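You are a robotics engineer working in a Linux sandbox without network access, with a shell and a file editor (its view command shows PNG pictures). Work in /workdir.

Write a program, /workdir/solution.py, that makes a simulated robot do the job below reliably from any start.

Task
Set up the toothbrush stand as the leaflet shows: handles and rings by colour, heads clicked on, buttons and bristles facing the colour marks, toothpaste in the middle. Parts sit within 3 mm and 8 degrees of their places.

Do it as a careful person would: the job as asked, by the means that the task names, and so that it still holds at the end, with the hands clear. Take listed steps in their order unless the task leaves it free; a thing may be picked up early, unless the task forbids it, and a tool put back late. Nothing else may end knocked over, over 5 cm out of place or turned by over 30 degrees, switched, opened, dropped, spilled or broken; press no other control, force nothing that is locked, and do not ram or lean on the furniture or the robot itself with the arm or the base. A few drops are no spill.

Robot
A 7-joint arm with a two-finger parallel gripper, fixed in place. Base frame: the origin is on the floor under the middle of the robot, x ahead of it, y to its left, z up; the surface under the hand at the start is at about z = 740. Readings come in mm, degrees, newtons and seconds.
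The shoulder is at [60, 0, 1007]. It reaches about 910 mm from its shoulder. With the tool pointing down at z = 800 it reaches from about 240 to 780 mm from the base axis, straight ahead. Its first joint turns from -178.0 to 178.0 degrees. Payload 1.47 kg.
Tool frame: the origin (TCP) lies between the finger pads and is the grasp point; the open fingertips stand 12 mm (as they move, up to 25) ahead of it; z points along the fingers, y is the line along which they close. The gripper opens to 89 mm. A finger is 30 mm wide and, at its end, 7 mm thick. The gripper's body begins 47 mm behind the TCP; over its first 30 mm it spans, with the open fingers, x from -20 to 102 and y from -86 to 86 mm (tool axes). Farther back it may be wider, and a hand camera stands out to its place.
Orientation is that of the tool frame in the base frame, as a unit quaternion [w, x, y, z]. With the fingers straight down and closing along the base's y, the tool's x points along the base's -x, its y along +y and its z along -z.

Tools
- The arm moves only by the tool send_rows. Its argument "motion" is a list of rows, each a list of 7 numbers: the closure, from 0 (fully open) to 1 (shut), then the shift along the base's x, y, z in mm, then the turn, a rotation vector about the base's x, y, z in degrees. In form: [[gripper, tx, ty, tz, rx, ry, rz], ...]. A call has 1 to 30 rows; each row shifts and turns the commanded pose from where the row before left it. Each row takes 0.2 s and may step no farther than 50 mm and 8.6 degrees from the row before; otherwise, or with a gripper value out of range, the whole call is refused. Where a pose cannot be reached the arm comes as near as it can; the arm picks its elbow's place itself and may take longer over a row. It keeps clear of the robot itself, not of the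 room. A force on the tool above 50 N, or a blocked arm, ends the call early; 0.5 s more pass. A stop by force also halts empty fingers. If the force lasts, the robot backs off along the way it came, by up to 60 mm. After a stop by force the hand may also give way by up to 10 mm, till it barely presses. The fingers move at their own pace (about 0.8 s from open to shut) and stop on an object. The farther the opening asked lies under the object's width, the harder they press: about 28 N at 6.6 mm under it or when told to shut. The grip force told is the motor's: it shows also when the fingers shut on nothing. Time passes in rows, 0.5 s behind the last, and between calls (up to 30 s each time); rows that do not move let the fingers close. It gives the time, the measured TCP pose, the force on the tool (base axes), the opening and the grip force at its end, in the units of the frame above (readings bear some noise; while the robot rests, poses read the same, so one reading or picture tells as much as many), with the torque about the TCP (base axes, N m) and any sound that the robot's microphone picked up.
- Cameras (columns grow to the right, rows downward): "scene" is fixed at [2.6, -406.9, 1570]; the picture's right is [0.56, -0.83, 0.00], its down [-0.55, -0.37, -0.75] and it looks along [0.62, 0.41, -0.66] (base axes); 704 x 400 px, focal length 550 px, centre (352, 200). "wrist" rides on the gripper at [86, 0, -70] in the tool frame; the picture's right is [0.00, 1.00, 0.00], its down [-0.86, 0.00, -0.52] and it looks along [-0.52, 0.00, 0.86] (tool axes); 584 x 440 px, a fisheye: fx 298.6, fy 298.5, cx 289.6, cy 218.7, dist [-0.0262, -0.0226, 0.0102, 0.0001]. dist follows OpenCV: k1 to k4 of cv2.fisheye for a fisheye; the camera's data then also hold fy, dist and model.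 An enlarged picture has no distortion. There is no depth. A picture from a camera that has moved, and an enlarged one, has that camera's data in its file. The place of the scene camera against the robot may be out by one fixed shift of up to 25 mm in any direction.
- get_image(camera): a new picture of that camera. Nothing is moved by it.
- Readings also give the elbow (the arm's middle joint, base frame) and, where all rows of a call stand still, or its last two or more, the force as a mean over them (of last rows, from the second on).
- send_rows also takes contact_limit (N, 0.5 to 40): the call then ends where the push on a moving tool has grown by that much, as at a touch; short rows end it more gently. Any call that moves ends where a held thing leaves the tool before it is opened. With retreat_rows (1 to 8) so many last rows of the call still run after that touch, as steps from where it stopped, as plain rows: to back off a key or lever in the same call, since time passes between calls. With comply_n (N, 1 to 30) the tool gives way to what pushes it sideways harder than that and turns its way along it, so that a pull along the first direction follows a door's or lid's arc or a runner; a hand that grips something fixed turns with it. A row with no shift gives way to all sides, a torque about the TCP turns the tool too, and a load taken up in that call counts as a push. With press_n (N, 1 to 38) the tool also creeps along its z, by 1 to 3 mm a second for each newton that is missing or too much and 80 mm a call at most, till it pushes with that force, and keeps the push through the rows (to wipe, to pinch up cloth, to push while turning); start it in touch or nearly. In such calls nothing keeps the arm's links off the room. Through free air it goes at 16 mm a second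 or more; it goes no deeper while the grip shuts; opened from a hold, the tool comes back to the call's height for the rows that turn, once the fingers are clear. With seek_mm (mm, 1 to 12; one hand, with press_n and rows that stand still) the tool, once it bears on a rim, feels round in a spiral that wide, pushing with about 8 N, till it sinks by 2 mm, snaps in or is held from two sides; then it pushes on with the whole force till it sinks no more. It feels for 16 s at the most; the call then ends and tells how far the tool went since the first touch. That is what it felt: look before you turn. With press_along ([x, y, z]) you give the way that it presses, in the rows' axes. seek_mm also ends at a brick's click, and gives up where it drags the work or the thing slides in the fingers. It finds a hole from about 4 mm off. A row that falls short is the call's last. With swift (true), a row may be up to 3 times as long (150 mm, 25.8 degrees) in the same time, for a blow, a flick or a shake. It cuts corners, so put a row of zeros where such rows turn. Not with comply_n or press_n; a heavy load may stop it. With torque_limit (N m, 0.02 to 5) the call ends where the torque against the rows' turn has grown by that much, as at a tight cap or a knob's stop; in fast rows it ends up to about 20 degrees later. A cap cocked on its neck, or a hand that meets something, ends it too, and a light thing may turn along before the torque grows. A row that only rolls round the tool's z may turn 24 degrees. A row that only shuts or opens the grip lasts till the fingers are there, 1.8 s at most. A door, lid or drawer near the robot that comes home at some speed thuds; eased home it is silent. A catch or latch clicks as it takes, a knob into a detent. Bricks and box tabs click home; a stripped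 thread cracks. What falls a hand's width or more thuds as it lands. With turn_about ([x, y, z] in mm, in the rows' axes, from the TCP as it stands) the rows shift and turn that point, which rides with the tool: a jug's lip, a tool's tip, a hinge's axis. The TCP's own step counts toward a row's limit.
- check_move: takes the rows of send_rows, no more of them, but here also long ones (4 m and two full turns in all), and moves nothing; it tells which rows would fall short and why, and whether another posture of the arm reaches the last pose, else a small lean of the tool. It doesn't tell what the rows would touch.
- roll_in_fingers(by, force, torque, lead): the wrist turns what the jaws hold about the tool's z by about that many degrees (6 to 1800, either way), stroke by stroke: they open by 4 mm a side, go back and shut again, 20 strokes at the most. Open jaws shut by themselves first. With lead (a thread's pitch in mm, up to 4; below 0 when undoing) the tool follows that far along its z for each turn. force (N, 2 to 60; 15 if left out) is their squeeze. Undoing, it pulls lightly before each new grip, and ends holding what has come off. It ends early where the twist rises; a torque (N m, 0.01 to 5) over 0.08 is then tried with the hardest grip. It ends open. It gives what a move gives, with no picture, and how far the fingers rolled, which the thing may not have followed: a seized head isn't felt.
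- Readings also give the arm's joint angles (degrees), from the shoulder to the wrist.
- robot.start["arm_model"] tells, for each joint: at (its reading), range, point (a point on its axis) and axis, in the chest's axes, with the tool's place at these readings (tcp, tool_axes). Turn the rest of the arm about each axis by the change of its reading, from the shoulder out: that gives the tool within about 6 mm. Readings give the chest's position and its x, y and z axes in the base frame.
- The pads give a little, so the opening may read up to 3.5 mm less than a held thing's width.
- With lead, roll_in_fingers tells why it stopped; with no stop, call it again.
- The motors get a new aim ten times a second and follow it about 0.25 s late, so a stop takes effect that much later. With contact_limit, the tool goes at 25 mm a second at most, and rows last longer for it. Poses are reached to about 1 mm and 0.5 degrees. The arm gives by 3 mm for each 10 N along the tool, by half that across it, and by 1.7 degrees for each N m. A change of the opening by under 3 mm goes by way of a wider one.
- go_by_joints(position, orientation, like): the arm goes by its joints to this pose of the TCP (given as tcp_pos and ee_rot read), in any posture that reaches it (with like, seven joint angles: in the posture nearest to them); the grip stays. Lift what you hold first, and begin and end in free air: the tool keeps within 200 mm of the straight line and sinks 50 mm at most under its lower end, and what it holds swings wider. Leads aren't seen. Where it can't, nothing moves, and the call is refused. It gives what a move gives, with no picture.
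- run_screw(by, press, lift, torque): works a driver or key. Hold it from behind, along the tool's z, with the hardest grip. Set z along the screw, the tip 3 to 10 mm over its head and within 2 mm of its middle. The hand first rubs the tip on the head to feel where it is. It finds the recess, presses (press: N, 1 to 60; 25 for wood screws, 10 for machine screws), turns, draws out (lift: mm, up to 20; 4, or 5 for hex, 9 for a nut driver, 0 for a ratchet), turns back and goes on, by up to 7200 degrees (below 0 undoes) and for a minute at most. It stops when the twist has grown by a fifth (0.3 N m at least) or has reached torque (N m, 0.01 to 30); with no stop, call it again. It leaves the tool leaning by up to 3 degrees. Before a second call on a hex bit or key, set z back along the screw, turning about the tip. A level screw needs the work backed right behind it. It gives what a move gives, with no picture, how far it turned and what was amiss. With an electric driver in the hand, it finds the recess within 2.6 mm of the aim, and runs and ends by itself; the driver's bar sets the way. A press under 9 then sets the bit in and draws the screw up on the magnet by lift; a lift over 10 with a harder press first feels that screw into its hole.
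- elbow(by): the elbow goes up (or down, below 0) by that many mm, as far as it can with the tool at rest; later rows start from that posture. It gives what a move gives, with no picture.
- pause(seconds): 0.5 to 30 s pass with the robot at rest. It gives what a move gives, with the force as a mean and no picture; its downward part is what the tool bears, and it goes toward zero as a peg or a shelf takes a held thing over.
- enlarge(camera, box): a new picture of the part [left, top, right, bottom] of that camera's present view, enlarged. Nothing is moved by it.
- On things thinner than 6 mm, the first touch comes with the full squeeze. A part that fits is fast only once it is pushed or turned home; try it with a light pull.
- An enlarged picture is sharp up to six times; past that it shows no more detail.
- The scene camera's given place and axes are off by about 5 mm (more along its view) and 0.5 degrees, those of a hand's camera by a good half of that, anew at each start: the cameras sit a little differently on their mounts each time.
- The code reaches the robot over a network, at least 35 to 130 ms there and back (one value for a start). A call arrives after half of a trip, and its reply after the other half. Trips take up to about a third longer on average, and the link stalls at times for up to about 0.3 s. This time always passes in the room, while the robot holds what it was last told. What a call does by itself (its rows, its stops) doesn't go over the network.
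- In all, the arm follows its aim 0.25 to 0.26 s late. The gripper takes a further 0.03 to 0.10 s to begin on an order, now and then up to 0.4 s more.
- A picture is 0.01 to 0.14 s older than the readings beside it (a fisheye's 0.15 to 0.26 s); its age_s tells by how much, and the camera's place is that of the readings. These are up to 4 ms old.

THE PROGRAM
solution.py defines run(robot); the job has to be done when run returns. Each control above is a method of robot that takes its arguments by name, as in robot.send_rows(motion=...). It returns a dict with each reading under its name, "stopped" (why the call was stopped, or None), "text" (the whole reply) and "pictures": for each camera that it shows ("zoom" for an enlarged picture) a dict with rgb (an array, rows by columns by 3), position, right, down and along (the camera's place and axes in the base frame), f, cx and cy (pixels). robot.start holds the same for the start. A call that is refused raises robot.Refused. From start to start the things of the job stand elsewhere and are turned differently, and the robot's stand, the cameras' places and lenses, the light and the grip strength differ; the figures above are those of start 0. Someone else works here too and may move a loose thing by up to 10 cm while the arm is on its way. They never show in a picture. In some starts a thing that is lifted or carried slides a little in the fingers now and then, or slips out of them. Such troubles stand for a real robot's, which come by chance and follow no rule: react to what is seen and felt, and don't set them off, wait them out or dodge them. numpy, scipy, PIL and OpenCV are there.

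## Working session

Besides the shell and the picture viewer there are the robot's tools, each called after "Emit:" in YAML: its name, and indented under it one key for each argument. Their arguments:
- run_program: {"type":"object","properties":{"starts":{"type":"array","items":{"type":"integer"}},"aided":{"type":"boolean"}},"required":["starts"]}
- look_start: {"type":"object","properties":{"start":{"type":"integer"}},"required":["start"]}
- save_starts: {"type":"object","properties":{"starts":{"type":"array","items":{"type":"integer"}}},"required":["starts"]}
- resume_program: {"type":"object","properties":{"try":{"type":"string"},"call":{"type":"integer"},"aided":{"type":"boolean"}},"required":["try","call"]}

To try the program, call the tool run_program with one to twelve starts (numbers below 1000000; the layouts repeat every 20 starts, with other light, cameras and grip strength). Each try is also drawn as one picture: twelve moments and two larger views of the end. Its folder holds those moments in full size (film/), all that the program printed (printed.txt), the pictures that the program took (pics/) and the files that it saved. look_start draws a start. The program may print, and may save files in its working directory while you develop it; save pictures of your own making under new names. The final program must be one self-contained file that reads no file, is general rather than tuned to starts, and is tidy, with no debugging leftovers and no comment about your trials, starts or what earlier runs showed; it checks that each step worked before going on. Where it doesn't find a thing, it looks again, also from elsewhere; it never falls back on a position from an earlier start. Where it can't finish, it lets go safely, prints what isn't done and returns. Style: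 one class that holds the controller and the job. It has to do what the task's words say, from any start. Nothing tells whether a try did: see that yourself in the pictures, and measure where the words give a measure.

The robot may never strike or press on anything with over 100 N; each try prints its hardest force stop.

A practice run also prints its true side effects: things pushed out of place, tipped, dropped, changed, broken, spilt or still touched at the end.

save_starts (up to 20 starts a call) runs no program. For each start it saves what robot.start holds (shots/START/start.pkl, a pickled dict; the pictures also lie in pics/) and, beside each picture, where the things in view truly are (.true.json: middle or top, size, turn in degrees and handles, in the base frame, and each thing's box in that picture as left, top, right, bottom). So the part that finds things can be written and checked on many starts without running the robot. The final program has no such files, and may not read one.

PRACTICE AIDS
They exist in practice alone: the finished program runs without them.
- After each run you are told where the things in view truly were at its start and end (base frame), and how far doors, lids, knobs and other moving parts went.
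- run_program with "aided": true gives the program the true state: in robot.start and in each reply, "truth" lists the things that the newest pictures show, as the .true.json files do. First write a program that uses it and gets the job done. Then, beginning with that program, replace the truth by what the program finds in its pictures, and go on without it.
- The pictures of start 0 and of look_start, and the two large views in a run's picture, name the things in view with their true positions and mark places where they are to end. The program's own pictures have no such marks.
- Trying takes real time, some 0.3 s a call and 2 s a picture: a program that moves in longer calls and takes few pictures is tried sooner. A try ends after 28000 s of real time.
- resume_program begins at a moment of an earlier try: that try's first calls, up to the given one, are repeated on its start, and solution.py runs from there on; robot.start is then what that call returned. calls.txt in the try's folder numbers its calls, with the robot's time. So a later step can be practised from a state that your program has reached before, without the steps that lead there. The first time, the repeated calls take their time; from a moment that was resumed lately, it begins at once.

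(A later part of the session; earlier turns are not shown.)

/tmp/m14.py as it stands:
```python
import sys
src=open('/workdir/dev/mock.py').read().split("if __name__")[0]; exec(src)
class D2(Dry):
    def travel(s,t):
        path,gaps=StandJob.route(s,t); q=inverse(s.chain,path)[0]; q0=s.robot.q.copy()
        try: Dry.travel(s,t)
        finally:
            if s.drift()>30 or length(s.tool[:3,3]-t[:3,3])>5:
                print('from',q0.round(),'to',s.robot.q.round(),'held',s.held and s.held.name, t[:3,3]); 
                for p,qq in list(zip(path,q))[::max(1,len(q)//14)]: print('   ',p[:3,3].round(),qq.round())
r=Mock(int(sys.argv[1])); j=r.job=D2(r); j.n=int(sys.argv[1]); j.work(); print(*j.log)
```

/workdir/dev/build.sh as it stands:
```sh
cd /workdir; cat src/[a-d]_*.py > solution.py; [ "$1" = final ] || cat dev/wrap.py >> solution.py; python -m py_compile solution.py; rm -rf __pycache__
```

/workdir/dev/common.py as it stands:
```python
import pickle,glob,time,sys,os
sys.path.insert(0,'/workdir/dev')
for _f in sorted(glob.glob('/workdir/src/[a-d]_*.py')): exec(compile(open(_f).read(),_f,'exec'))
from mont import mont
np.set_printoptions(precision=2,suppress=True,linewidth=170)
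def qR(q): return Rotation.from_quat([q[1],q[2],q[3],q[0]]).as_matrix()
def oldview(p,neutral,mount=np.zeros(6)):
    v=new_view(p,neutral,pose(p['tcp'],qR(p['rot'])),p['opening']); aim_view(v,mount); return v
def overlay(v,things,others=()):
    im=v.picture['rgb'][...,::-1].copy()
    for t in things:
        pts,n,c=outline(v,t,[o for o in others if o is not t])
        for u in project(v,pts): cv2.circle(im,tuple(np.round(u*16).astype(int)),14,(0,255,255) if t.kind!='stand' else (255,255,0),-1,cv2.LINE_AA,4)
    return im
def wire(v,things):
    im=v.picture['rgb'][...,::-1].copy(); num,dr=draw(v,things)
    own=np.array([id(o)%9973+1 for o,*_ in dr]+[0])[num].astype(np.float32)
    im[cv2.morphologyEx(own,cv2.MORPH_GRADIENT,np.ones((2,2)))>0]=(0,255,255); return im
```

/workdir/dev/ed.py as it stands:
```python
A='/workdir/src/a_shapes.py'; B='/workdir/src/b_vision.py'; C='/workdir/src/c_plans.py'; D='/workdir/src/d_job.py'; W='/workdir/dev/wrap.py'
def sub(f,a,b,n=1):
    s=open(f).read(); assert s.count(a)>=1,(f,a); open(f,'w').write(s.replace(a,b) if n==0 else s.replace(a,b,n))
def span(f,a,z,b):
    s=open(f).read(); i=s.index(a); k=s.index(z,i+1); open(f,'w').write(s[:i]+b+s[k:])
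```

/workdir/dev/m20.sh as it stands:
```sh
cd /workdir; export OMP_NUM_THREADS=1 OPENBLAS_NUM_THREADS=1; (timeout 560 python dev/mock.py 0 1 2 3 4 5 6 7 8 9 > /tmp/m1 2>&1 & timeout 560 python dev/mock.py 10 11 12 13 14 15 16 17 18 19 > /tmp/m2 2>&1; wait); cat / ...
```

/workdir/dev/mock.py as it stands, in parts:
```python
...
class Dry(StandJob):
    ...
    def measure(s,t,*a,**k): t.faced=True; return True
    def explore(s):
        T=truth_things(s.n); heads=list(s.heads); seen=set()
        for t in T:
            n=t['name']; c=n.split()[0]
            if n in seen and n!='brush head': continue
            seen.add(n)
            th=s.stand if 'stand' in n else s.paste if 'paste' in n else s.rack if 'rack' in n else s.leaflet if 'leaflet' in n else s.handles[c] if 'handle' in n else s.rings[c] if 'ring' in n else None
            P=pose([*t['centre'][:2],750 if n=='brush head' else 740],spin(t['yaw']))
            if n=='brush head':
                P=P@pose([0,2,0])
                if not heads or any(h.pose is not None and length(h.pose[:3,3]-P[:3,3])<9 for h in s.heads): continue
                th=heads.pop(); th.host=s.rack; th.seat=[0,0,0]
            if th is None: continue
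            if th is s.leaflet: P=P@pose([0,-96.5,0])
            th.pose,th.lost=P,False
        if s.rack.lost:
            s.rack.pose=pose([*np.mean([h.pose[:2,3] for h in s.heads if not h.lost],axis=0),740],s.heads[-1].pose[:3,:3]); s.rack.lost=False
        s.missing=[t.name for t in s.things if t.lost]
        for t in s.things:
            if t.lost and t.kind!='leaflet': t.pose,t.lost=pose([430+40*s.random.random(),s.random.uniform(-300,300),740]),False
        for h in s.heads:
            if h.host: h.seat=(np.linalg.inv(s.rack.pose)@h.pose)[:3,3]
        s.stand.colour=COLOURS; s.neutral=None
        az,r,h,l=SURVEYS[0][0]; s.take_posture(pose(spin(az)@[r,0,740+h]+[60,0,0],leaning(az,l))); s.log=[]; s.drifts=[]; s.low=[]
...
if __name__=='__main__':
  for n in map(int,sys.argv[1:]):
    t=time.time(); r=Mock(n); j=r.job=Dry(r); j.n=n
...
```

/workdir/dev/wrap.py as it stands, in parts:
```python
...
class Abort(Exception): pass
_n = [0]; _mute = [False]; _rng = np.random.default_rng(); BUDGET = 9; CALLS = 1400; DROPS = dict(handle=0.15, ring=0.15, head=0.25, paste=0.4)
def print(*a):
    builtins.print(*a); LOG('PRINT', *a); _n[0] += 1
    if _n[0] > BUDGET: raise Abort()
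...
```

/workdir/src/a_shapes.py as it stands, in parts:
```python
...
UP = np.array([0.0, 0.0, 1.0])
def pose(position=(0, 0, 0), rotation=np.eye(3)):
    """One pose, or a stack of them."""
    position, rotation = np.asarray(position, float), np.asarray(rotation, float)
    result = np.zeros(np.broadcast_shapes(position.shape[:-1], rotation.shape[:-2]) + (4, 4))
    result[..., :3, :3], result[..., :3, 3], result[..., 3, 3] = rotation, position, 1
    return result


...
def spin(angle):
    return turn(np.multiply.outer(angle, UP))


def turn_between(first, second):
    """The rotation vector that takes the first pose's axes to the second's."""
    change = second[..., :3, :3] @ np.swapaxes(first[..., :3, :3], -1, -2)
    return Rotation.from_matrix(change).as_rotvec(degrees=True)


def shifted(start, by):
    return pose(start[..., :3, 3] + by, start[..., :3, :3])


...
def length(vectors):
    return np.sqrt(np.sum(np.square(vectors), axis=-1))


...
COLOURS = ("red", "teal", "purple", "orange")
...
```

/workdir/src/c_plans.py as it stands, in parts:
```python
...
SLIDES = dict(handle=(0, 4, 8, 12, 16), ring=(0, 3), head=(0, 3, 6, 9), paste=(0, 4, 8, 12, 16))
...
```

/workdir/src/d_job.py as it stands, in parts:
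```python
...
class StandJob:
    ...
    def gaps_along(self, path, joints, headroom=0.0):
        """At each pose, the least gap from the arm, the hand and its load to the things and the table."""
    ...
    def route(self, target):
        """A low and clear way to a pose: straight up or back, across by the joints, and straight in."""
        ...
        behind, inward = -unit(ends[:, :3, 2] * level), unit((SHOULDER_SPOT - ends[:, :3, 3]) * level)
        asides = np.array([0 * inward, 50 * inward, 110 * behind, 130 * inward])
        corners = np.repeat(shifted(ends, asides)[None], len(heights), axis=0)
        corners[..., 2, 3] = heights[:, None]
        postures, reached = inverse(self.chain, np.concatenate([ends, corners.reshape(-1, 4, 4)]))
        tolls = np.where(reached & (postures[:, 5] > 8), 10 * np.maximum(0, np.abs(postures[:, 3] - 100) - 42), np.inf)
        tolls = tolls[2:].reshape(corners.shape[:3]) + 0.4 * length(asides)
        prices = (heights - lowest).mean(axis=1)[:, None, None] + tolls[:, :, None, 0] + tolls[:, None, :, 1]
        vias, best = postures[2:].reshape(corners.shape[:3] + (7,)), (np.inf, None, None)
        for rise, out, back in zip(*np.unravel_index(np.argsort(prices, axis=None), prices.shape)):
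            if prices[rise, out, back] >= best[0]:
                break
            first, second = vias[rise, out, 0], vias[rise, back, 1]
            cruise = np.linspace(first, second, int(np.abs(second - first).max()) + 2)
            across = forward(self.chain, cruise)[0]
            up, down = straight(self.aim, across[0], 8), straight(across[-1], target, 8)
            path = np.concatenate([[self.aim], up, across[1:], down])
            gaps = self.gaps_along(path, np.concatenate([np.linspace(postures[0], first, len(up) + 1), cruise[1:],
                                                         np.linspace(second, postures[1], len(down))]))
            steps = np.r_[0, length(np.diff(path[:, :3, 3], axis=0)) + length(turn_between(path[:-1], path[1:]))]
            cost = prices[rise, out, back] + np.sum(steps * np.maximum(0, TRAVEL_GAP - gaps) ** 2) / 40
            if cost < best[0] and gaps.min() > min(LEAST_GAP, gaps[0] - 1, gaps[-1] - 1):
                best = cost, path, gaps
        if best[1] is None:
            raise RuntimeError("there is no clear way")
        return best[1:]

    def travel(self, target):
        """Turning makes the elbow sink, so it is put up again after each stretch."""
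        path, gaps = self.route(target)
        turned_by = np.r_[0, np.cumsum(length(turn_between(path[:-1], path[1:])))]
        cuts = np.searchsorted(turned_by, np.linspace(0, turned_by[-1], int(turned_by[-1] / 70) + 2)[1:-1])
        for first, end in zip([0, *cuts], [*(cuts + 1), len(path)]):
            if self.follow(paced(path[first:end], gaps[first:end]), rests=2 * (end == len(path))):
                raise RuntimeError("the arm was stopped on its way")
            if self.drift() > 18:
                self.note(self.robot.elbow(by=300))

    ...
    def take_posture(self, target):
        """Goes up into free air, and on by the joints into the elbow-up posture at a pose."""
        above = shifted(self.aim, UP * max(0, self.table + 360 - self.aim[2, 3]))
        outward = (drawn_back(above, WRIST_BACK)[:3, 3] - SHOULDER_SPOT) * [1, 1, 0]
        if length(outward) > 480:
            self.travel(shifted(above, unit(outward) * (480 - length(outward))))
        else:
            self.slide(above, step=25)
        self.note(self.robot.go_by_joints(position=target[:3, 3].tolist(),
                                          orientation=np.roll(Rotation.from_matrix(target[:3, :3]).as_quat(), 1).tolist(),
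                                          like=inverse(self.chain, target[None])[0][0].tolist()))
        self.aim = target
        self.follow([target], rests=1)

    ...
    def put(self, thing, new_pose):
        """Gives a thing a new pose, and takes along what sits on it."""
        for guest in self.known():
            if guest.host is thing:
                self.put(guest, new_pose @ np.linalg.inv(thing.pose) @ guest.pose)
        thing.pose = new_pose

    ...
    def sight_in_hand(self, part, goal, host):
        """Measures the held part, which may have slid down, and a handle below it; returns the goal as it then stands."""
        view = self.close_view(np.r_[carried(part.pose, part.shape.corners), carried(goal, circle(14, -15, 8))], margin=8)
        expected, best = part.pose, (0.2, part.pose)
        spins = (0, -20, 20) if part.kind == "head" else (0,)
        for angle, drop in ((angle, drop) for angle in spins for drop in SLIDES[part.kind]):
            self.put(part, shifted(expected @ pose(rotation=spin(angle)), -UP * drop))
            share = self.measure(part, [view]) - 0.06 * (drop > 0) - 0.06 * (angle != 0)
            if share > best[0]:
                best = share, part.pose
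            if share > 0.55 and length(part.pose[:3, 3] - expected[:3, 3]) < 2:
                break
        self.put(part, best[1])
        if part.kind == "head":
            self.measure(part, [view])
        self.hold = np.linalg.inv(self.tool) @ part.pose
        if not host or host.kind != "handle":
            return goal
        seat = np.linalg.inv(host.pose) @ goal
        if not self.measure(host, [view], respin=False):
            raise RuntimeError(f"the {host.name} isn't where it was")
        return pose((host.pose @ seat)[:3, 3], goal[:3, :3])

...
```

```bash
cd /workdir; cat > /tmp/h.py <<'EOF'
import glob,re,numpy as np,collections
D=collections.defaultdict(list)
for d in sorted(glob.glob('/workdir/runs/01[5-9]_*')+glob.glob('/workdir/runs/02*')):
    for l in open(d+'/log.txt'):
        m=re.match(r"H(\d+) (.*?) (\[.*?\])",l)
        if m:
            v=max(map(float,eval(m[3]))); D[m[2].split()[-1]].append((v,d[-11:],m[1]))
for k,v in D.items():
    v.sort(); print(k,len(v),[x for x in v[:7]],'median',v[len(v)//2][0])
EOF
python /tmp/h.py
```

```text
handle 114 [(0.52, '016_start15', '77'), (0.54, '016_start14', '27'), (0.55, '/015_start8', '63'), (0.55, '015_start10', '27'), (0.55, '015_start10', '33'), (0.56, '/015_start4', '49'), (0.56, '/015_start7', '49')] median 0.61
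ring 86 [(0.27, '/015_start6', '80'), (0.29, '016_start11', '133'), (0.3, '/015_start4', '108'), (0.3, '016_start11', '129'), (0.31, '/015_start6', '84'), (0.32, '016_start15', '119'), (0.33, '/015_start4', '112')] median 0.55
head 103 [(0.0, '016_start13', '157'), (0.0, '016_start13', '164'), (0.0, '016_start13', '171'), (0.0, '016_start13', '178'), (0.38, '015_start10', '204'), (0.38, '016_start11', '164'), (0.39, '016_start11', '171')] median 0.53
paste 20 [(0.39, '016_start12', '266'), (0.41, '015_start10', '242'), (0.41, '016_start15', '215'), (0.42, '015_start10', '236'), (0.44, '016_start15', '221'), (0.46, '/015_start9', '232'), (0.46, '016_start12', '272')] median 0.5
```

```bash
cd /workdir; cat > /tmp/e.py <<'EOF'
exec(open('/workdir/dev/ed.py').read())
span(D,'''        spins = (0, -20, 20) if part.kind''','''        self.put(part, best[1])''','''        for angle in (0, -20, 20) if part.kind == "head" else (0,):
            for drop in SLIDES[part.kind]:
                self.put(part, shifted(expected @ pose(rotation=spin(angle)), -UP * drop))
                share = self.measure(part, [view]) - 0.06 * (drop > 0)
                if share > best[0]:
                    best = share, part.pose
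                if share > 0.55 and length(part.pose[:3, 3] - expected[:3, 3]) < 2:
                    break
            if best[0] > 0.33:
                break
''')
sub(D,'''        if part.kind == "head":
            self.measure(part, [view])
''','''        if part.kind == "head" and not self.measure(part, [view]) and host:
            raise RuntimeError("the head can't be made out between the fingers")
''')
EOF
python /tmp/e.py; sh dev/build.sh; sed -i 's/for n in map(int,sys.argv\[1:\]):/for n in map(int,sys.argv[1:]):/' dev/mock.py; export OMP_NUM_THREADS=1 OPENBLAS_NUM_THREADS=1; (timeout 560 python dev/mock.py 14 7 8 9 10 4 > /tmp/m1 2>&1 & timeout 560 python dev/mock.py 16 17 18 19 11 12 > /tmp/m2 2>&1; wait); cat /tmp/m1 /tmp/m2 | grep -v 'is set up' | sed 's/miss.*drift/drift/' | cut -c1-250
```

```text
14 99s drift [123 162 164] gap [14 14] h*18:5.8 h30:1.2 h18:0.8 h18:0.3 h18:0.6 r35:2.3 r15:1.5 r15:0.9 r15:0.9 H*20:8.2 H40:3.9 H*20:8.2 H20:1.2 H40:3.3 H20:1.6 p45:2.0
Traceback (most recent call last):
  File "/workdir/dev/mock.py", line 97, in <module>
    try: j.work()
         ~~~~~~^^
  File "/workdir/src/d_job.py", line 836, in work
    if not any(self.attempt(self.explore) for _ in range(3)):
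           ~~~^^^^^^^^^^^^^^^^^^^^^^^^^^^^^^^^^^^^^^^^^^^^^^
  File "/workdir/src/d_job.py", line 836, in <genexpr>
    if not any(self.attempt(self.explore) for _ in range(3)):
               ~~~~~~~~~~~~^^^^^^^^^^^^^^
  File "/workdir/src/d_job.py", line 816, in attempt
    action()
    ~~~~~~^^
  File "/workdir/src/d_job.py", line 814, in <lambda>
    for action in (lambda: step(*arguments), self.recover, self.recover, self.recover):
                           ~~~~^^^^^^^^^^^^
  File "/workdir/dev/mock.py", line 79, in explore
    az,r,h,l=SURVEYS[0][0]; s.take_posture(pose(spin(az)@[r,0,740+h]+[60,0,0],leaning(az,l))); s.log=[]; s.drifts=[]; s.low=[]
                            ~~~~~~~~~~~~~~^^^^^^^^^^^^^^^^^^^^^^^^^^^^^^^^^^^^^^^^^^^^^^^^^^^
  File "/workdir/src/d_job.py", line 170, in take_posture
    self.travel(shifted(above, unit(outward) * (480 - length(outward))))
    ~~~~~~~~~~~^^^^^^^^^^^^^^^^^^^^^^^^^^^^^^^^^^^^^^^^^^^^^^^^^^^^^^^^^
  File "/workdir/dev/mock.py", line 91, in travel
    StandJob.travel(s,t); s.drifts.append(s.drift())
    ~~~~~~~~~~~~~~~^^^^^
  File "/workdir/src/d_job.py", line 152, in travel
    path, gaps = self.route(target)
                 ~~~~~~~~~~^^^^^^^^
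  File "/workdir/dev/mock.py", line 93, in route
    r=StandJob.route(s,t); s.low.append(r[1].min()); return r
                           ^^^^^
AttributeError: 'Dry' object has no attribute 'low'
16 94s drift [22 55 57] gap [ 6 15] h*30:6.3 h30:0.9 h18:3.0 h18:1.2 h18:0.7 r25:4.4 r15:1.2 r15:0.9 r15:1.6 H20:1.6 H20:1.4 H20:1.3 H20:1.3 p45:1.6
17 103s drift [15 15 16] gap [14 15] h18:0.5 h18:0.3 h30:4.3(47) h18:0.7 r15:1.3 r15:1.2 r15:1.0 r15:1.6 H30:2.6 H20:1.7(40) H20:1.8 H20:1.5 p45:1.5
18 83s drift [18 18 20] gap [13 13] h30:2.0 h18:1.3 h*18:6.3 h18:0.6 h18:1.5 r15:1.4 r15:1.3 r15:1.0 r15:1.3 H30:2.1 H20:3.7 H30:1.9 H*20:7.3 H30:1.9 p30:1.9
19 61s drift [13 14 15] gap [12 13] h18:0.2 h18:0.2 h18:0.6 h18:0.5 r15:1.4 r15:1.6 r15:0.9 r15:1.1 H30:2.0 H20:1.9 H20:4.7(48) H20:0.6 p30:2.5
11 85s drift [17 17 17] gap [13 15] h18:2.7 h18:3.6(50) h18:1.1 h18:1.5 r15:1.3 r15:1.4 r15:1.0 r15:1.3 H*20:7.4 H20:1.4 H*20:7.4 H20:2.4 H*20:7.6 H20:1.3 H*20:7.4 H20:1.3 p30:2.2
12 73s drift [18 18 21] gap [14 15] h30:0.7 h18:0.5 h18:0.4 h18:0.8 r25:1.2 r15:0.9 r15:1.0 r15:1.2 H*20:8.2 H20:1.3 H*20:8.1 H20:1.1 H20:3.2 H20:4.6 p45:1.3
```

```bash
cd /workdir; export OMP_NUM_THREADS=1 OPENBLAS_NUM_THREADS=1; python - <<'EOF'
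exec(open('/workdir/dev/ed.py').read())
sub(D,'if length(outward) > 480:','if length(outward) > 540:')
sub('/workdir/dev/mock.py',"        s.stand.colour=COLOURS; s.neutral=None","        s.stand.colour=COLOURS; s.neutral=None; s.log=[]; s.drifts=[]; s.low=[]")
EOF
timeout 300 python /tmp/m14.py 14 > /tmp/o1 & timeout 300 python /tmp/m14.py 17 > /tmp/o2; wait; head -34 /tmp/o1; cat /tmp/o2
```

```text
from [ 28. -17.   5. 138. -44.  69. 113.] to [  67.  -29. -100.  160.  -25.  -10.  -32.] held None [ 475.49 -101.39  836.38]
    [441.  75. 989.] [ 33. -17.  -0. 138. -46.  70. 114.]
    [432.  68. 973.] [ 29. -18.  -0. 139. -39.  67. 100.]
    [425.  63. 960.] [ 25. -18.  -0. 140. -31.  64.  85.]
    [420.  61. 950.] [ 21. -19.  -0. 141. -24.  61.  70.]
    [420.  58. 945.] [ 17. -20.  -0. 142. -16.  58.  55.]
    [423.  55. 942.] [ 12. -21.  -0. 143.  -9.  55.  40.]
    [429.  49. 943.] [  8. -22.  -0. 144.  -1.  52.  25.]
    [438.  40. 947.] [  4. -22.   0. 145.   6.  49.  10.]
    [448.  26. 952.] [ -1. -23.   0. 146.  14.  46.  -5.]
    [458.   8. 959.] [ -5. -24.   0. 147.  21.  43. -20.]
    [467. -16. 967.] [ -9. -25.   0. 148.  29.  40. -35.]
    [474. -45. 976.] [-13. -25.   0. 149.  36.  37. -50.]
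    [476. -77. 984.] [-18. -26.   0. 150.  43.  34. -65.]
    [ 475. -101.  951.] [-19. -22.   0. 153.  57.  27. -83.]
    [ 475. -101.  836.] [ -16.   -2.    0.  150.   97.   21. -125.]
from [ 104.  -33. -127.  151.  -13.  -20.  -38.] to [ 175.  -47. -157.   63.  -55.   51.   67.] held head [837.79  72.11 975.67]
    [528. -85. 786.] [ -13.   14.    1.  138.  114.   20. -139.]
    [543. -77. 854.] [ -10.    4.    0.  140.   91.   19. -112.]
    [576. -58. 871.] [ -9.   6.   0. 135.  81.  21. -99.]
    [605. -38. 887.] [ -7.   8.   0. 130.  71.  23. -85.]
    [629. -17. 901.] [ -5.  11.   0. 125.  61.  25. -71.]
    [649.   2. 914.] [ -3.  13.   0. 120.  50.  27. -57.]
    [667.  19. 925.] [ -2.  15.   0. 115.  40.  29. -43.]
    [683.  34. 935.] [ -0.  17.   0. 110.  30.  32. -29.]
    [698.  45. 946.] [  2.  19.   0. 105.  19.  34. -15.]
    [714.  53. 957.] [  3.  21.   0. 100.   9.  36.  -1.]
    [730.  59. 969.] [ 5. 23. -0. 95. -1. 38. 13.]
    [746.  63. 984.] [  7.  25.  -0.  90. -12.  40.  27.]
    [ 764.   65. 1003.] [  9.  27.  -0.  85. -22.  42.  41.]
    [ 782.   67. 1026.] [ 10.  29.  -0.  80. -32.  44.  55.]
    [833.  72. 982.] [ 11.  43.  -0.  66. -36.  44.  60.]
from [ 174.  -37. -150.   76.  -58.   53.   73.] to [ 175.   -2. -162.  106.  -38.   47.   63.] held None [ 657.99   59.86 1100.  ]
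    [ 790.  100. 1008.] [ 14.  33.  -0.  77. -38.  45.  65.]
The stand is set up.
h18:0.5 h18:0.3 h30:4.3(47) h18:0.7 r15:1.3 r15:1.2 r15:1.0 r15:1.6 H30:2.6 H20:1.7(40) H20:1.8 H20:1.5 p45:1.5
```

```bash
cd /workdir; export OMP_NUM_THREADS=1 OPENBLAS_NUM_THREADS=1; python - <<'EOF'
exec(open('/workdir/dev/ed.py').read())
sub(D,'''            gaps = self.gaps_along(path, np.concatenate([np.linspace(postures[0], first, len(up) + 1), cruise[1:],
                                                         np.linspace(second, postures[1], len(down))]))
''','''            joints = np.concatenate([np.linspace(postures[0], first, len(up) + 1), cruise[1:],
                                     np.linspace(second, postures[1], len(down))])
            gaps = self.gaps_along(path, joints)
''')
sub(D,'best = cost, path, gaps','best = cost, path, gaps, joints')
sub(D,'(np.inf, None, None)','(np.inf, None)')
sub(D,'''        path, gaps = self.route(target)
        turned_by = np.r_[0, np.cumsum(length(turn_between(path[:-1], path[1:])))]
''','''        path, gaps, joints = self.route(target)
        turned_by = np.r_[0, np.cumsum(length(np.diff(joints[:, ::2], axis=0)))]
''')
sub(D,'int(turned_by[-1] / 70) + 2)[1:-1])','int(turned_by[-1] / 65) + 2)[1:-1])')
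sub(D,'cuts = np.searchsorted(turned_by, np.linspace(0, turned_by[-1], int(turned_by[-1] / 65) + 2)[1:-1])','''cuts = np.searchsorted(turned_by, np.linspace(0, turned_by[-1], int(turned_by[-1] / 65) + 2)[1:-1])
        cuts = np.unique(cuts[cuts < len(path) - 1])''')
EOF
sed -i 's/path,gaps=StandJob/path,gaps,_=StandJob/' /tmp/m14.py
timeout 300 python /tmp/m14.py 14 > /tmp/o1 & timeout 300 python /tmp/m14.py 16 > /tmp/o2; wait; grep -v '^    ' /tmp/o1 /tmp/o2
```

```text
/tmp/o1:The stand is set up.
/tmp/o1:h*18:5.8 h30:1.2 h18:0.8 h18:0.3 h18:0.6 r35:2.3 r15:1.5 r15:0.9 r15:0.9 H*20:8.2 H40:3.9 H*20:8.2 H20:1.2 H40:3.3 H20:1.6 p45:2.0
/tmp/o2:from [ -1.  32.  12.  80.   3.  45. -22.] to [ 60.  -0. -57. 118.  38.  29. -55.] held None [ 652.78   66.79 1055.33]
/tmp/o2:The stand is set up.
/tmp/o2:h*30:6.3 h30:0.9 h18:3.0 h18:1.2 h18:0.7 r25:4.4 r15:1.2 r15:0.9 r15:1.6 H20:1.6 H20:1.4 H20:1.3 H20:1.3 p45:1.6
```

```bash
cd /workdir; sed -i 's/DROPS = dict(handle=0.15, ring=0.15, head=0.25, paste=0.4)/DROPS = {}/' dev/wrap.py; sh dev/build.sh; grep -n 'DROPS =' solution.py
```

```text
1728:_n = [0]; _mute = [False]; _rng = np.random.default_rng(); BUDGET = 9; CALLS = 1400; DROPS = {}
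```

Emit:
run_program:
  starts: [16,17,18,19,33,34,31,43]
  aided: true

```text
start 16: the simulator could not run this start; take another

start 17: the simulator could not run this start; take another

start 18: the simulator could not run this start; take another

start 19: the simulator could not run this start; take another

start 33: the simulator could not run this start; take another

start 34: the simulator could not run this start; take another

start 31: the simulator could not run this start; take another

start 43: the simulator could not run this start; take another
```

```bash
cd /workdir; ls -lt runs | head -12; du -sh runs; df -h /workdir /tmp | cat; free -m; ps aux --sort=-%cpu | head -5 | cut -c1-160; cd /tmp && python -c "
import importlib.util
s=importlib.util.spec_from_file_location('s','/workdir/solution.py'); m=importlib.util.module_from_spec(s); s.loader.exec_module(m); print('loads', m.run)"; rm -rf /workdir/__pycache__
```

```text
total 168
drwxr-xr-x 4 agent agent 4096 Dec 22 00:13 016_start11
drwxr-xr-x 4 agent agent 4096 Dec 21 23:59 016_start4
drwxr-xr-x 4 agent agent 4096 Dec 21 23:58 016_start13
drwxr-xr-x 4 agent agent 4096 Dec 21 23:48 016_start12
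drwxr-xr-x 4 agent agent 4096 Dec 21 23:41 016_start15
drwxr-xr-x 4 agent agent 4096 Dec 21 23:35 016_start14
drwxr-xr-x 4 agent agent 4096 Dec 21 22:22 015_start4
drwxr-xr-x 4 agent agent 4096 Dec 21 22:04 015_start7
drwxr-xr-x 4 agent agent 4096 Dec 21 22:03 015_start9
drwxr-xr-x 4 agent agent 4096 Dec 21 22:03 015_start10
drwxr-xr-x 4 agent agent 4096 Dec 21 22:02 015_start6
2.1G	runs
Filesystem      Size  Used Avail Use% Mounted on
/dev/vda        252G  3.5G   78G   5% /
/dev/vda        252G  3.5G   78G   5% /
               total        used        free      shared  buff/cache   available
Mem:            3987         352        3571          13         291        3634
Swap:              0           0           0
USER       PID %CPU %MEM    VSZ   RSS TTY      STAT START   TIME COMMAND
root         1  0.4  0.3  69728 14276 ?        S<Ll Dec21   2:07 /process_api --firecracker-init --addr 0.0.0.0:2024 --max-ws-buffer-size 32768 --block-local-co
root      5950  0.3  0.0      0     0 ?        I    01:01   0:01 [kdamond.0]
root      4177  0.0  0.0      0     0 ?        I    Dec21   0:02 [kworker/0:1-events]
loads <function run at 0x7f3071bed580>
```

Emit:
run_program:
  starts: [36]
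  aided: true

```text
start 36: the program ran to its end; ended at 1796 s after 932 calls; force stops 0; side effects: none; picture: runs/018_start36/film.png
truly, at the start (base frame, mm): toothbrush stand middle [698.0, 45.0, 766.0], turned 49.0 degrees; toothpaste dispenser middle [488.0, -258.0, 811.0], turned -104.0 degrees; red toothbrush handle middle [586.0, 322.0, 824.0], turned -40.0 degrees; red ring middle [584.0, -362.0, 744.0], turned -71.0 degrees; teal toothbrush handle middle [475.0, 215.0, 824.0], turned -144.0 degrees; teal ring middle [607.0, -189.0, 744.0], turned 163.0 degrees; purple toothbrush handle middle [642.0, 303.0, 824.0], turned -81.0 degrees; purple ring middle [545.0, -198.0, 744.0], turned 121.0 degrees; orange toothbrush handle middle [767.0, 233.0, 824.0], turned -87.0 degrees; orange ring middle [472.0, -137.0, 744.0], turned 76.0 degrees; brush head middle [666.0, -221.0, 786.0], turned -89.0 degrees; brush head middle [667.0, -267.0, 786.0], turned -89.0 degrees; brush head middle [668.0, -313.0, 786.0], turned -89.0 degrees; brush head middle [669.0, -359.0, 786.0], turned -89.0 degrees
truly, at the end (base frame, mm): toothbrush stand middle [698.0, 45.0, 766.0], turned 49.0 degrees; toothpaste dispenser middle [709.0, -16.0, 784.0], turned -149.0 degrees; red toothbrush handle middle [615.0, -52.0, 846.0], turned 50.0 degrees; red ring middle [615.0, -52.0, 906.0], turned -68.0 degrees; teal toothbrush handle middle [655.0, -5.0, 846.0], turned 49.0 degrees; teal ring middle [654.0, -6.0, 906.0], turned 166.0 degrees; purple toothbrush handle middle [741.0, 95.0, 846.0], turned 50.0 degrees; purple ring middle [741.0, 95.0, 906.0], turned -119.0 degrees; orange toothbrush handle middle [781.0, 142.0, 846.0], turned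 49.0 degrees; orange ring middle [781.0, 141.0, 906.0], turned 58.0 degrees; brush head middle [782.0, 141.0, 947.0], turned 48.0 degrees; brush head middle [742.0, 93.0, 947.0], turned 48.0 degrees; brush head middle [656.0, -6.0, 947.0], turned 50.0 degrees; brush head middle [616.0, -53.0, 947.0], turned 50.0 degrees; brush head rack middle [668.0, -290.0, 751.0], turned -89.0 degrees
Setback: the purple ring is no longer where it was.
Setback: the paste is no longer where it was.
Setback: the paste is no longer where it was.
Setback: the paste is no longer where it was.
Setback: the paste is no longer where it was.
Setback: the paste is no longer where it was.
Setback: the paste is no longer where it was.
Setback: the paste is no longer where it was.
Not done: middle paste.
```

```bash
cd /workdir; grep -v '^   \.' runs/018_start36/log.txt | grep -v '^G ' | awk '/PLAN paste/{f=1} f' | cut -c1-200 | head -60
```

```text
PLAN paste to stand lean 45 cost 1.6 [697.7  44.8 762. ]
M217 paste  P111 f1115 ok q 0.61 0.52 moved [-1.  -0.2  0. ] [0. 0. 0.]  err [-0.3  0.3 -0. ] yaw 0 tilt 0/0
H219 paste ['0.38', '0.39', '0.38', '0.38', '0.35'] was err [0.3 0.  0.3] yaw 0 tilt 0/0 now err [-0.2 -0.3 -4.5] yaw 0 tilt 1/0
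H225 paste ['0.40', '0.40', '0.38', '0.35', '0.29'] was err [-0.5 -0.1 -4.3] yaw 0 tilt 0/0 now err [-1.1  0.3 -5.1] yaw 0 tilt 2/0
H231 paste ['0.39', '0.39', '0.37', '0.35', '0.29'] was err [-1.5 -0.4 -5.1] yaw 0 tilt 0/1 now err [-1.9 -0.1 -5.4] yaw 0 tilt 1/1
H237 paste ['0.39', '0.39', '0.38', '0.33', '0.29'] was err [-1.1  0.2 -5.6] yaw 0 tilt 0/2 now err [-1.9  0.7 -5.5] yaw 0 tilt 1/2
H243 paste ['0.40', '0.39', '0.30', '0.28', '0.28'] was err [-2.   0.7 -5.4] yaw 0 tilt 0/2 now err [-2.6  1.6 -5.6] yaw 0 tilt 2/2
H249 paste ['0.30', '0.30', '0.28', '0.26', '0.20'] was err [-2.4  1.1 -5.8] yaw 0 tilt 0/4 now err [-7.2  5.1 -4.8] yaw 0 tilt 6/4
H255 paste ['0.34', '0.34', '0.32', '0.29', '0.27'] was err [-7.3  5.2 -6.3] yaw 0 tilt 0/10 now err [-9.7  8.  -5.9] yaw 0 tilt 4/10
H261 paste ['0.36', '0.36', '0.35', '0.31', '0.26'] was err [-9.   8.1 -6.3] yaw 0 tilt 0/14 now err [-6.4  5.5 -5.7] yaw 0 tilt 4/14
H267 paste ['0.32', '0.31', '0.30', '0.29', '0.27'] was err [-6.6  5.2 -5.5] yaw 0 tilt 0/10 now err [-7.5  7.1 -5.8] yaw 0 tilt 2/10
H273 paste ['0.36', '0.35', '0.34', '0.28', '0.22'] was err [-7.4  7.4 -5.7] yaw 0 tilt 0/12 now err [-6.3  6.  -5.5] yaw 0 tilt 2/12
H279 paste ['0.34', '0.33', '0.32', '0.28', '0.30'] was err [-6.7  6.1 -4.7] yaw 0 tilt 0/10 now err [-7.4  7.6 -5. ] yaw 0 tilt 2/10
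H285 paste ['0.34', '0.33', '0.27', '0.27', '0.26'] was err [-6.9  7.6 -5.4] yaw 0 tilt 0/12 now err [-8.9 10.3 -5.4] yaw 0 tilt 3/12
H291 paste ['0.25', '0.26', '0.27', '0.27', '0.27'] was err [-8.5 10.1 -6.5] yaw 0 tilt 0/15 now err [-9.9 13.6 -8.5] yaw 0 tilt 8/15
M297 paste on stand P125 f1204 FAIL q 0.02 -0.77 moved [0. 0. 0.] [0. 0. 0.]  err [-11.3  60.8  49. ] yaw 0 tilt 0/67
M304 stand  P131 f703 ok q 0.76 0.28 moved [0. 0. 0.] [ 0. -0. -0.]  err [-0.2 -0.2  0. ] yaw 0 tilt 0/0
CAL [1.88, 1.19, -5.7, 0.07, 0.43, -0.07] table 740.00 ('red', 'teal', 'purple', 'orange') (np.float64(0.8574002988380877), 0) [697.8  44.9 740. ] 49.2 err [-0.2 -0.1  0. ] yaw 0 tilt 0/0
M306 paste on stand P132 f1186 FAIL q 0.02 -0.73 moved [0. 0. 0.] [0. 0. 0.]  err [-11.2  60.9  49. ] yaw 0 tilt 0/67
S307 paste  -1.00 False ?
S308 paste  0.54 [752.4 -75.5 758. ] err [ 11.3   3.8 -26. ] yaw 0 tilt 90/67
M310 paste  P147 f972 ok q 0.43 0.48 moved [ 1.   0.3 -0.7] [ 0.6  0.3 -1.4]  err [ 13.8   4.9 -25.9] yaw 0 tilt 89/67
M312 paste  P148 f1028 ok q 0.36 0.48 moved [-0.5  2.6  1. ] [-0.6 -0.3  2.9]  err [ 10.1   5.9 -25.7] yaw 0 tilt 90/67
PLAN paste to table lean 120 cost 19.7 [ 546.6 -225.7  758. ]
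M314 paste  P150 f943 FAIL q 0.06 -0.11 moved [0. 0. 0.] [0. 0. 0.]  err [ 10.1   5.9 -25.7] yaw 0 tilt 90/67
PRINT Setback: the paste is no longer where it was.
M321 stand  P156 f705 ok q 0.74 0.28 moved [0.  0.1 0.1] [-0.  0. -0.]  err [-0.2 -0.   0.1] yaw 0 tilt 0/0
CAL [2.14, 1.46, -5.5, 0.04, 0.47, -0.09] table 740.00 ('red', 'teal', 'purple', 'orange') (np.float64(0.8252717615446553), 0) [697.7  45.  740. ] 49.2 err [-0.3 -0.  -0. ] yaw 0 tilt 0/0
M323 paste  P157 f1160 ok q 0.44 0.47 moved [ 0.3 -3.1 -0.5] [ 0.3  0.1 -3.1]  err [ 13.8   4.6 -25.9] yaw 0 tilt 90/67
M325 paste  P158 f1250 ok q 0.31 0.45 moved [-0.7  3.2  0.6] [-0.3 -0.   3. ]  err [  9.8   6.2 -25.7] yaw 0 tilt 90/67
PLAN paste to table lean 120 cost 19.6 [ 546.6 -225.7  758. ]
M327 paste  P160 f942 FAIL q 0.05 -0.02 moved [0. 0. 0.] [ 0. -0.  0.]  err [  9.8   6.2 -25.7] yaw 0 tilt 90/67
PRINT Setback: the paste is no longer where it was.
M334 stand  P166 f704 ok q 0.74 0.27 moved [ 0. -0. -0.] [-0.  0. -0.]  err [-0.2 -0.1 -0. ] yaw 0 tilt 0/0
CAL [2.48, 0.8, -5.55, 0.12, 0.5, -0.1] table 740.00 ('red', 'teal', 'purple', 'orange') (np.float64(0.8151501045717829), 0) [697.9  44.8 740. ] 49.2 err [-0.1 -0.2 -0. ] yaw 0 tilt 0/0
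M336 paste  P167 f1154 ok q 0.25 0.55 moved [ 2.5 -2.  -0.7] [0.4 0.2 0.2]  err [ 12.1   4.  -25.9] yaw 0 tilt 90/67
M338 paste  P168 f1220 ok q 0.29 0.47 moved [-2.3  1.8  0.9] [-0.4 -0.2 -0.5]  err [ 10.5   6.1 -25.6] yaw 0 tilt 90/67
PLAN paste to table lean 120 cost 19.5 [ 546.6 -225.7  758. ]
M340 paste  P170 f933 FAIL q 0.11 -0.10 moved [0. 0. 0.] [ 0. -0. -0.]  err [ 10.5   6.1 -25.6] yaw 0 tilt 90/67
PRINT Setback: the paste is no longer where it was.
M347 stand  P176 f701 ok q 0.73 0.28 moved [0.  0.1 0. ] [-0.  0. -0.]  err [-0.1 -0.2  0. ] yaw 0 tilt 0/0
CAL [2.24, 1.08, -5.41, 0.09, 0.5, -0.08] table 740.00 ('red', 'teal', 'purple', 'orange') (np.float64(0.834636180143385), 0) [697.8  45.1 740. ] 49.2 err [-0.2  0.1 -0. ] yaw 0 tilt 0/0
M349 paste  P177 f1152 ok q 0.46 0.50 moved [ 0.7 -2.7 -1. ] [ 0.5  0.2 -2.3]  err [ 13.7   4.7 -25.9] yaw 0 tilt 90/67
M351 paste  P178 f1243 ok q 0.34 0.47 moved [-0.8  2.9  1. ] [-0.6 -0.2  2.9]  err [  9.7   6.  -25.6] yaw 0 tilt 90/67
PLAN paste to table lean 120 cost 19.6 [ 546.6 -225.7  758. ]
M353 paste  P180 f937 FAIL q 0.09 -0.10 moved [0. 0. 0.] [ 0.  0. -0.]  err [  9.7   6.  -25.6] yaw 0 tilt 90/67
PRINT Setback: the paste is no longer where it was.
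M360 stand  P186 f701 ok q 0.73 0.29 moved [-0.1 -0.2  0.1] [-0.  0. -0.]  err [-0.3 -0.1  0.1] yaw 0 tilt 0/0
CAL [2.13, 0.47, -5.48, 0.19, 0.47, -0.11] table 740.00 ('red', 'teal', 'purple', 'orange') (np.float64(0.8104832599839338), 0) [697.7  44.8 740. ] 49.1 err [-0.3 -0.2 -0. ] yaw 0 tilt 0/0
M362 paste  P187 f1151 ok q 0.48 0.54 moved [ 0.6 -3.1 -1. ] [ 0.5  0.3 -2.9]  err [ 13.5   4.5 -25.9] yaw 0 tilt 90/67
M364 paste  P188 f1246 ok q 0.34 0.43 moved [-0.6  3.2  0.8] [-0.4 -0.2  2.9]  err [  9.7   6.1 -25.7] yaw 0 tilt 90/67
PLAN paste to table lean 120 cost 19.7 [ 546.6 -225.7  758. ]
M366 paste  P190 f938 FAIL q 0.11 -0.13 moved [0. 0. 0.] [-0. -0.  0.]  err [  9.7   6.1 -25.7] yaw 0 tilt 90/67
PRINT Setback: the paste is no longer where it was.
M373 stand  P196 f701 ok q 0.74 0.27 moved [ 0.1  0.  -0. ] [-0.  0.  0.]  err [-0.2 -0.2 -0. ] yaw 0 tilt 0/0
CAL [1.84, 1.26, -5.37, 0.07, 0.46, -0.1] table 740.00 ('red', 'teal', 'purple', 'orange') (np.float64(0.8286638190815417), 0) [697.8  45.  740. ] 49.2 err [-0.2 -0.  -0. ] yaw 0 tilt 0/0
M375 paste  P197 f1149 ok q 0.48 0.54 moved [ 0.7 -2.9 -0.8] [ 0.4  0.2 -2.8]  err [ 13.5   4.8 -25.9] yaw 0 tilt 90/67
M377 paste  P198 f1238 ok q 0.33 0.43 moved [-0.8  2.7  0.8] [-0.5 -0.1  2.8]  err [  9.6   5.9 -25.7] yaw 0 tilt 90/67
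PLAN paste to table lean 120 cost 19.6 [ 546.6 -225.7  758. ]
M379 paste  P200 f938 FAIL q 0.10 -0.12 moved [0. 0. 0.] [ 0.  0. -0.]  err [  9.6   5.9 -25.7] yaw 0 tilt 90/67
```

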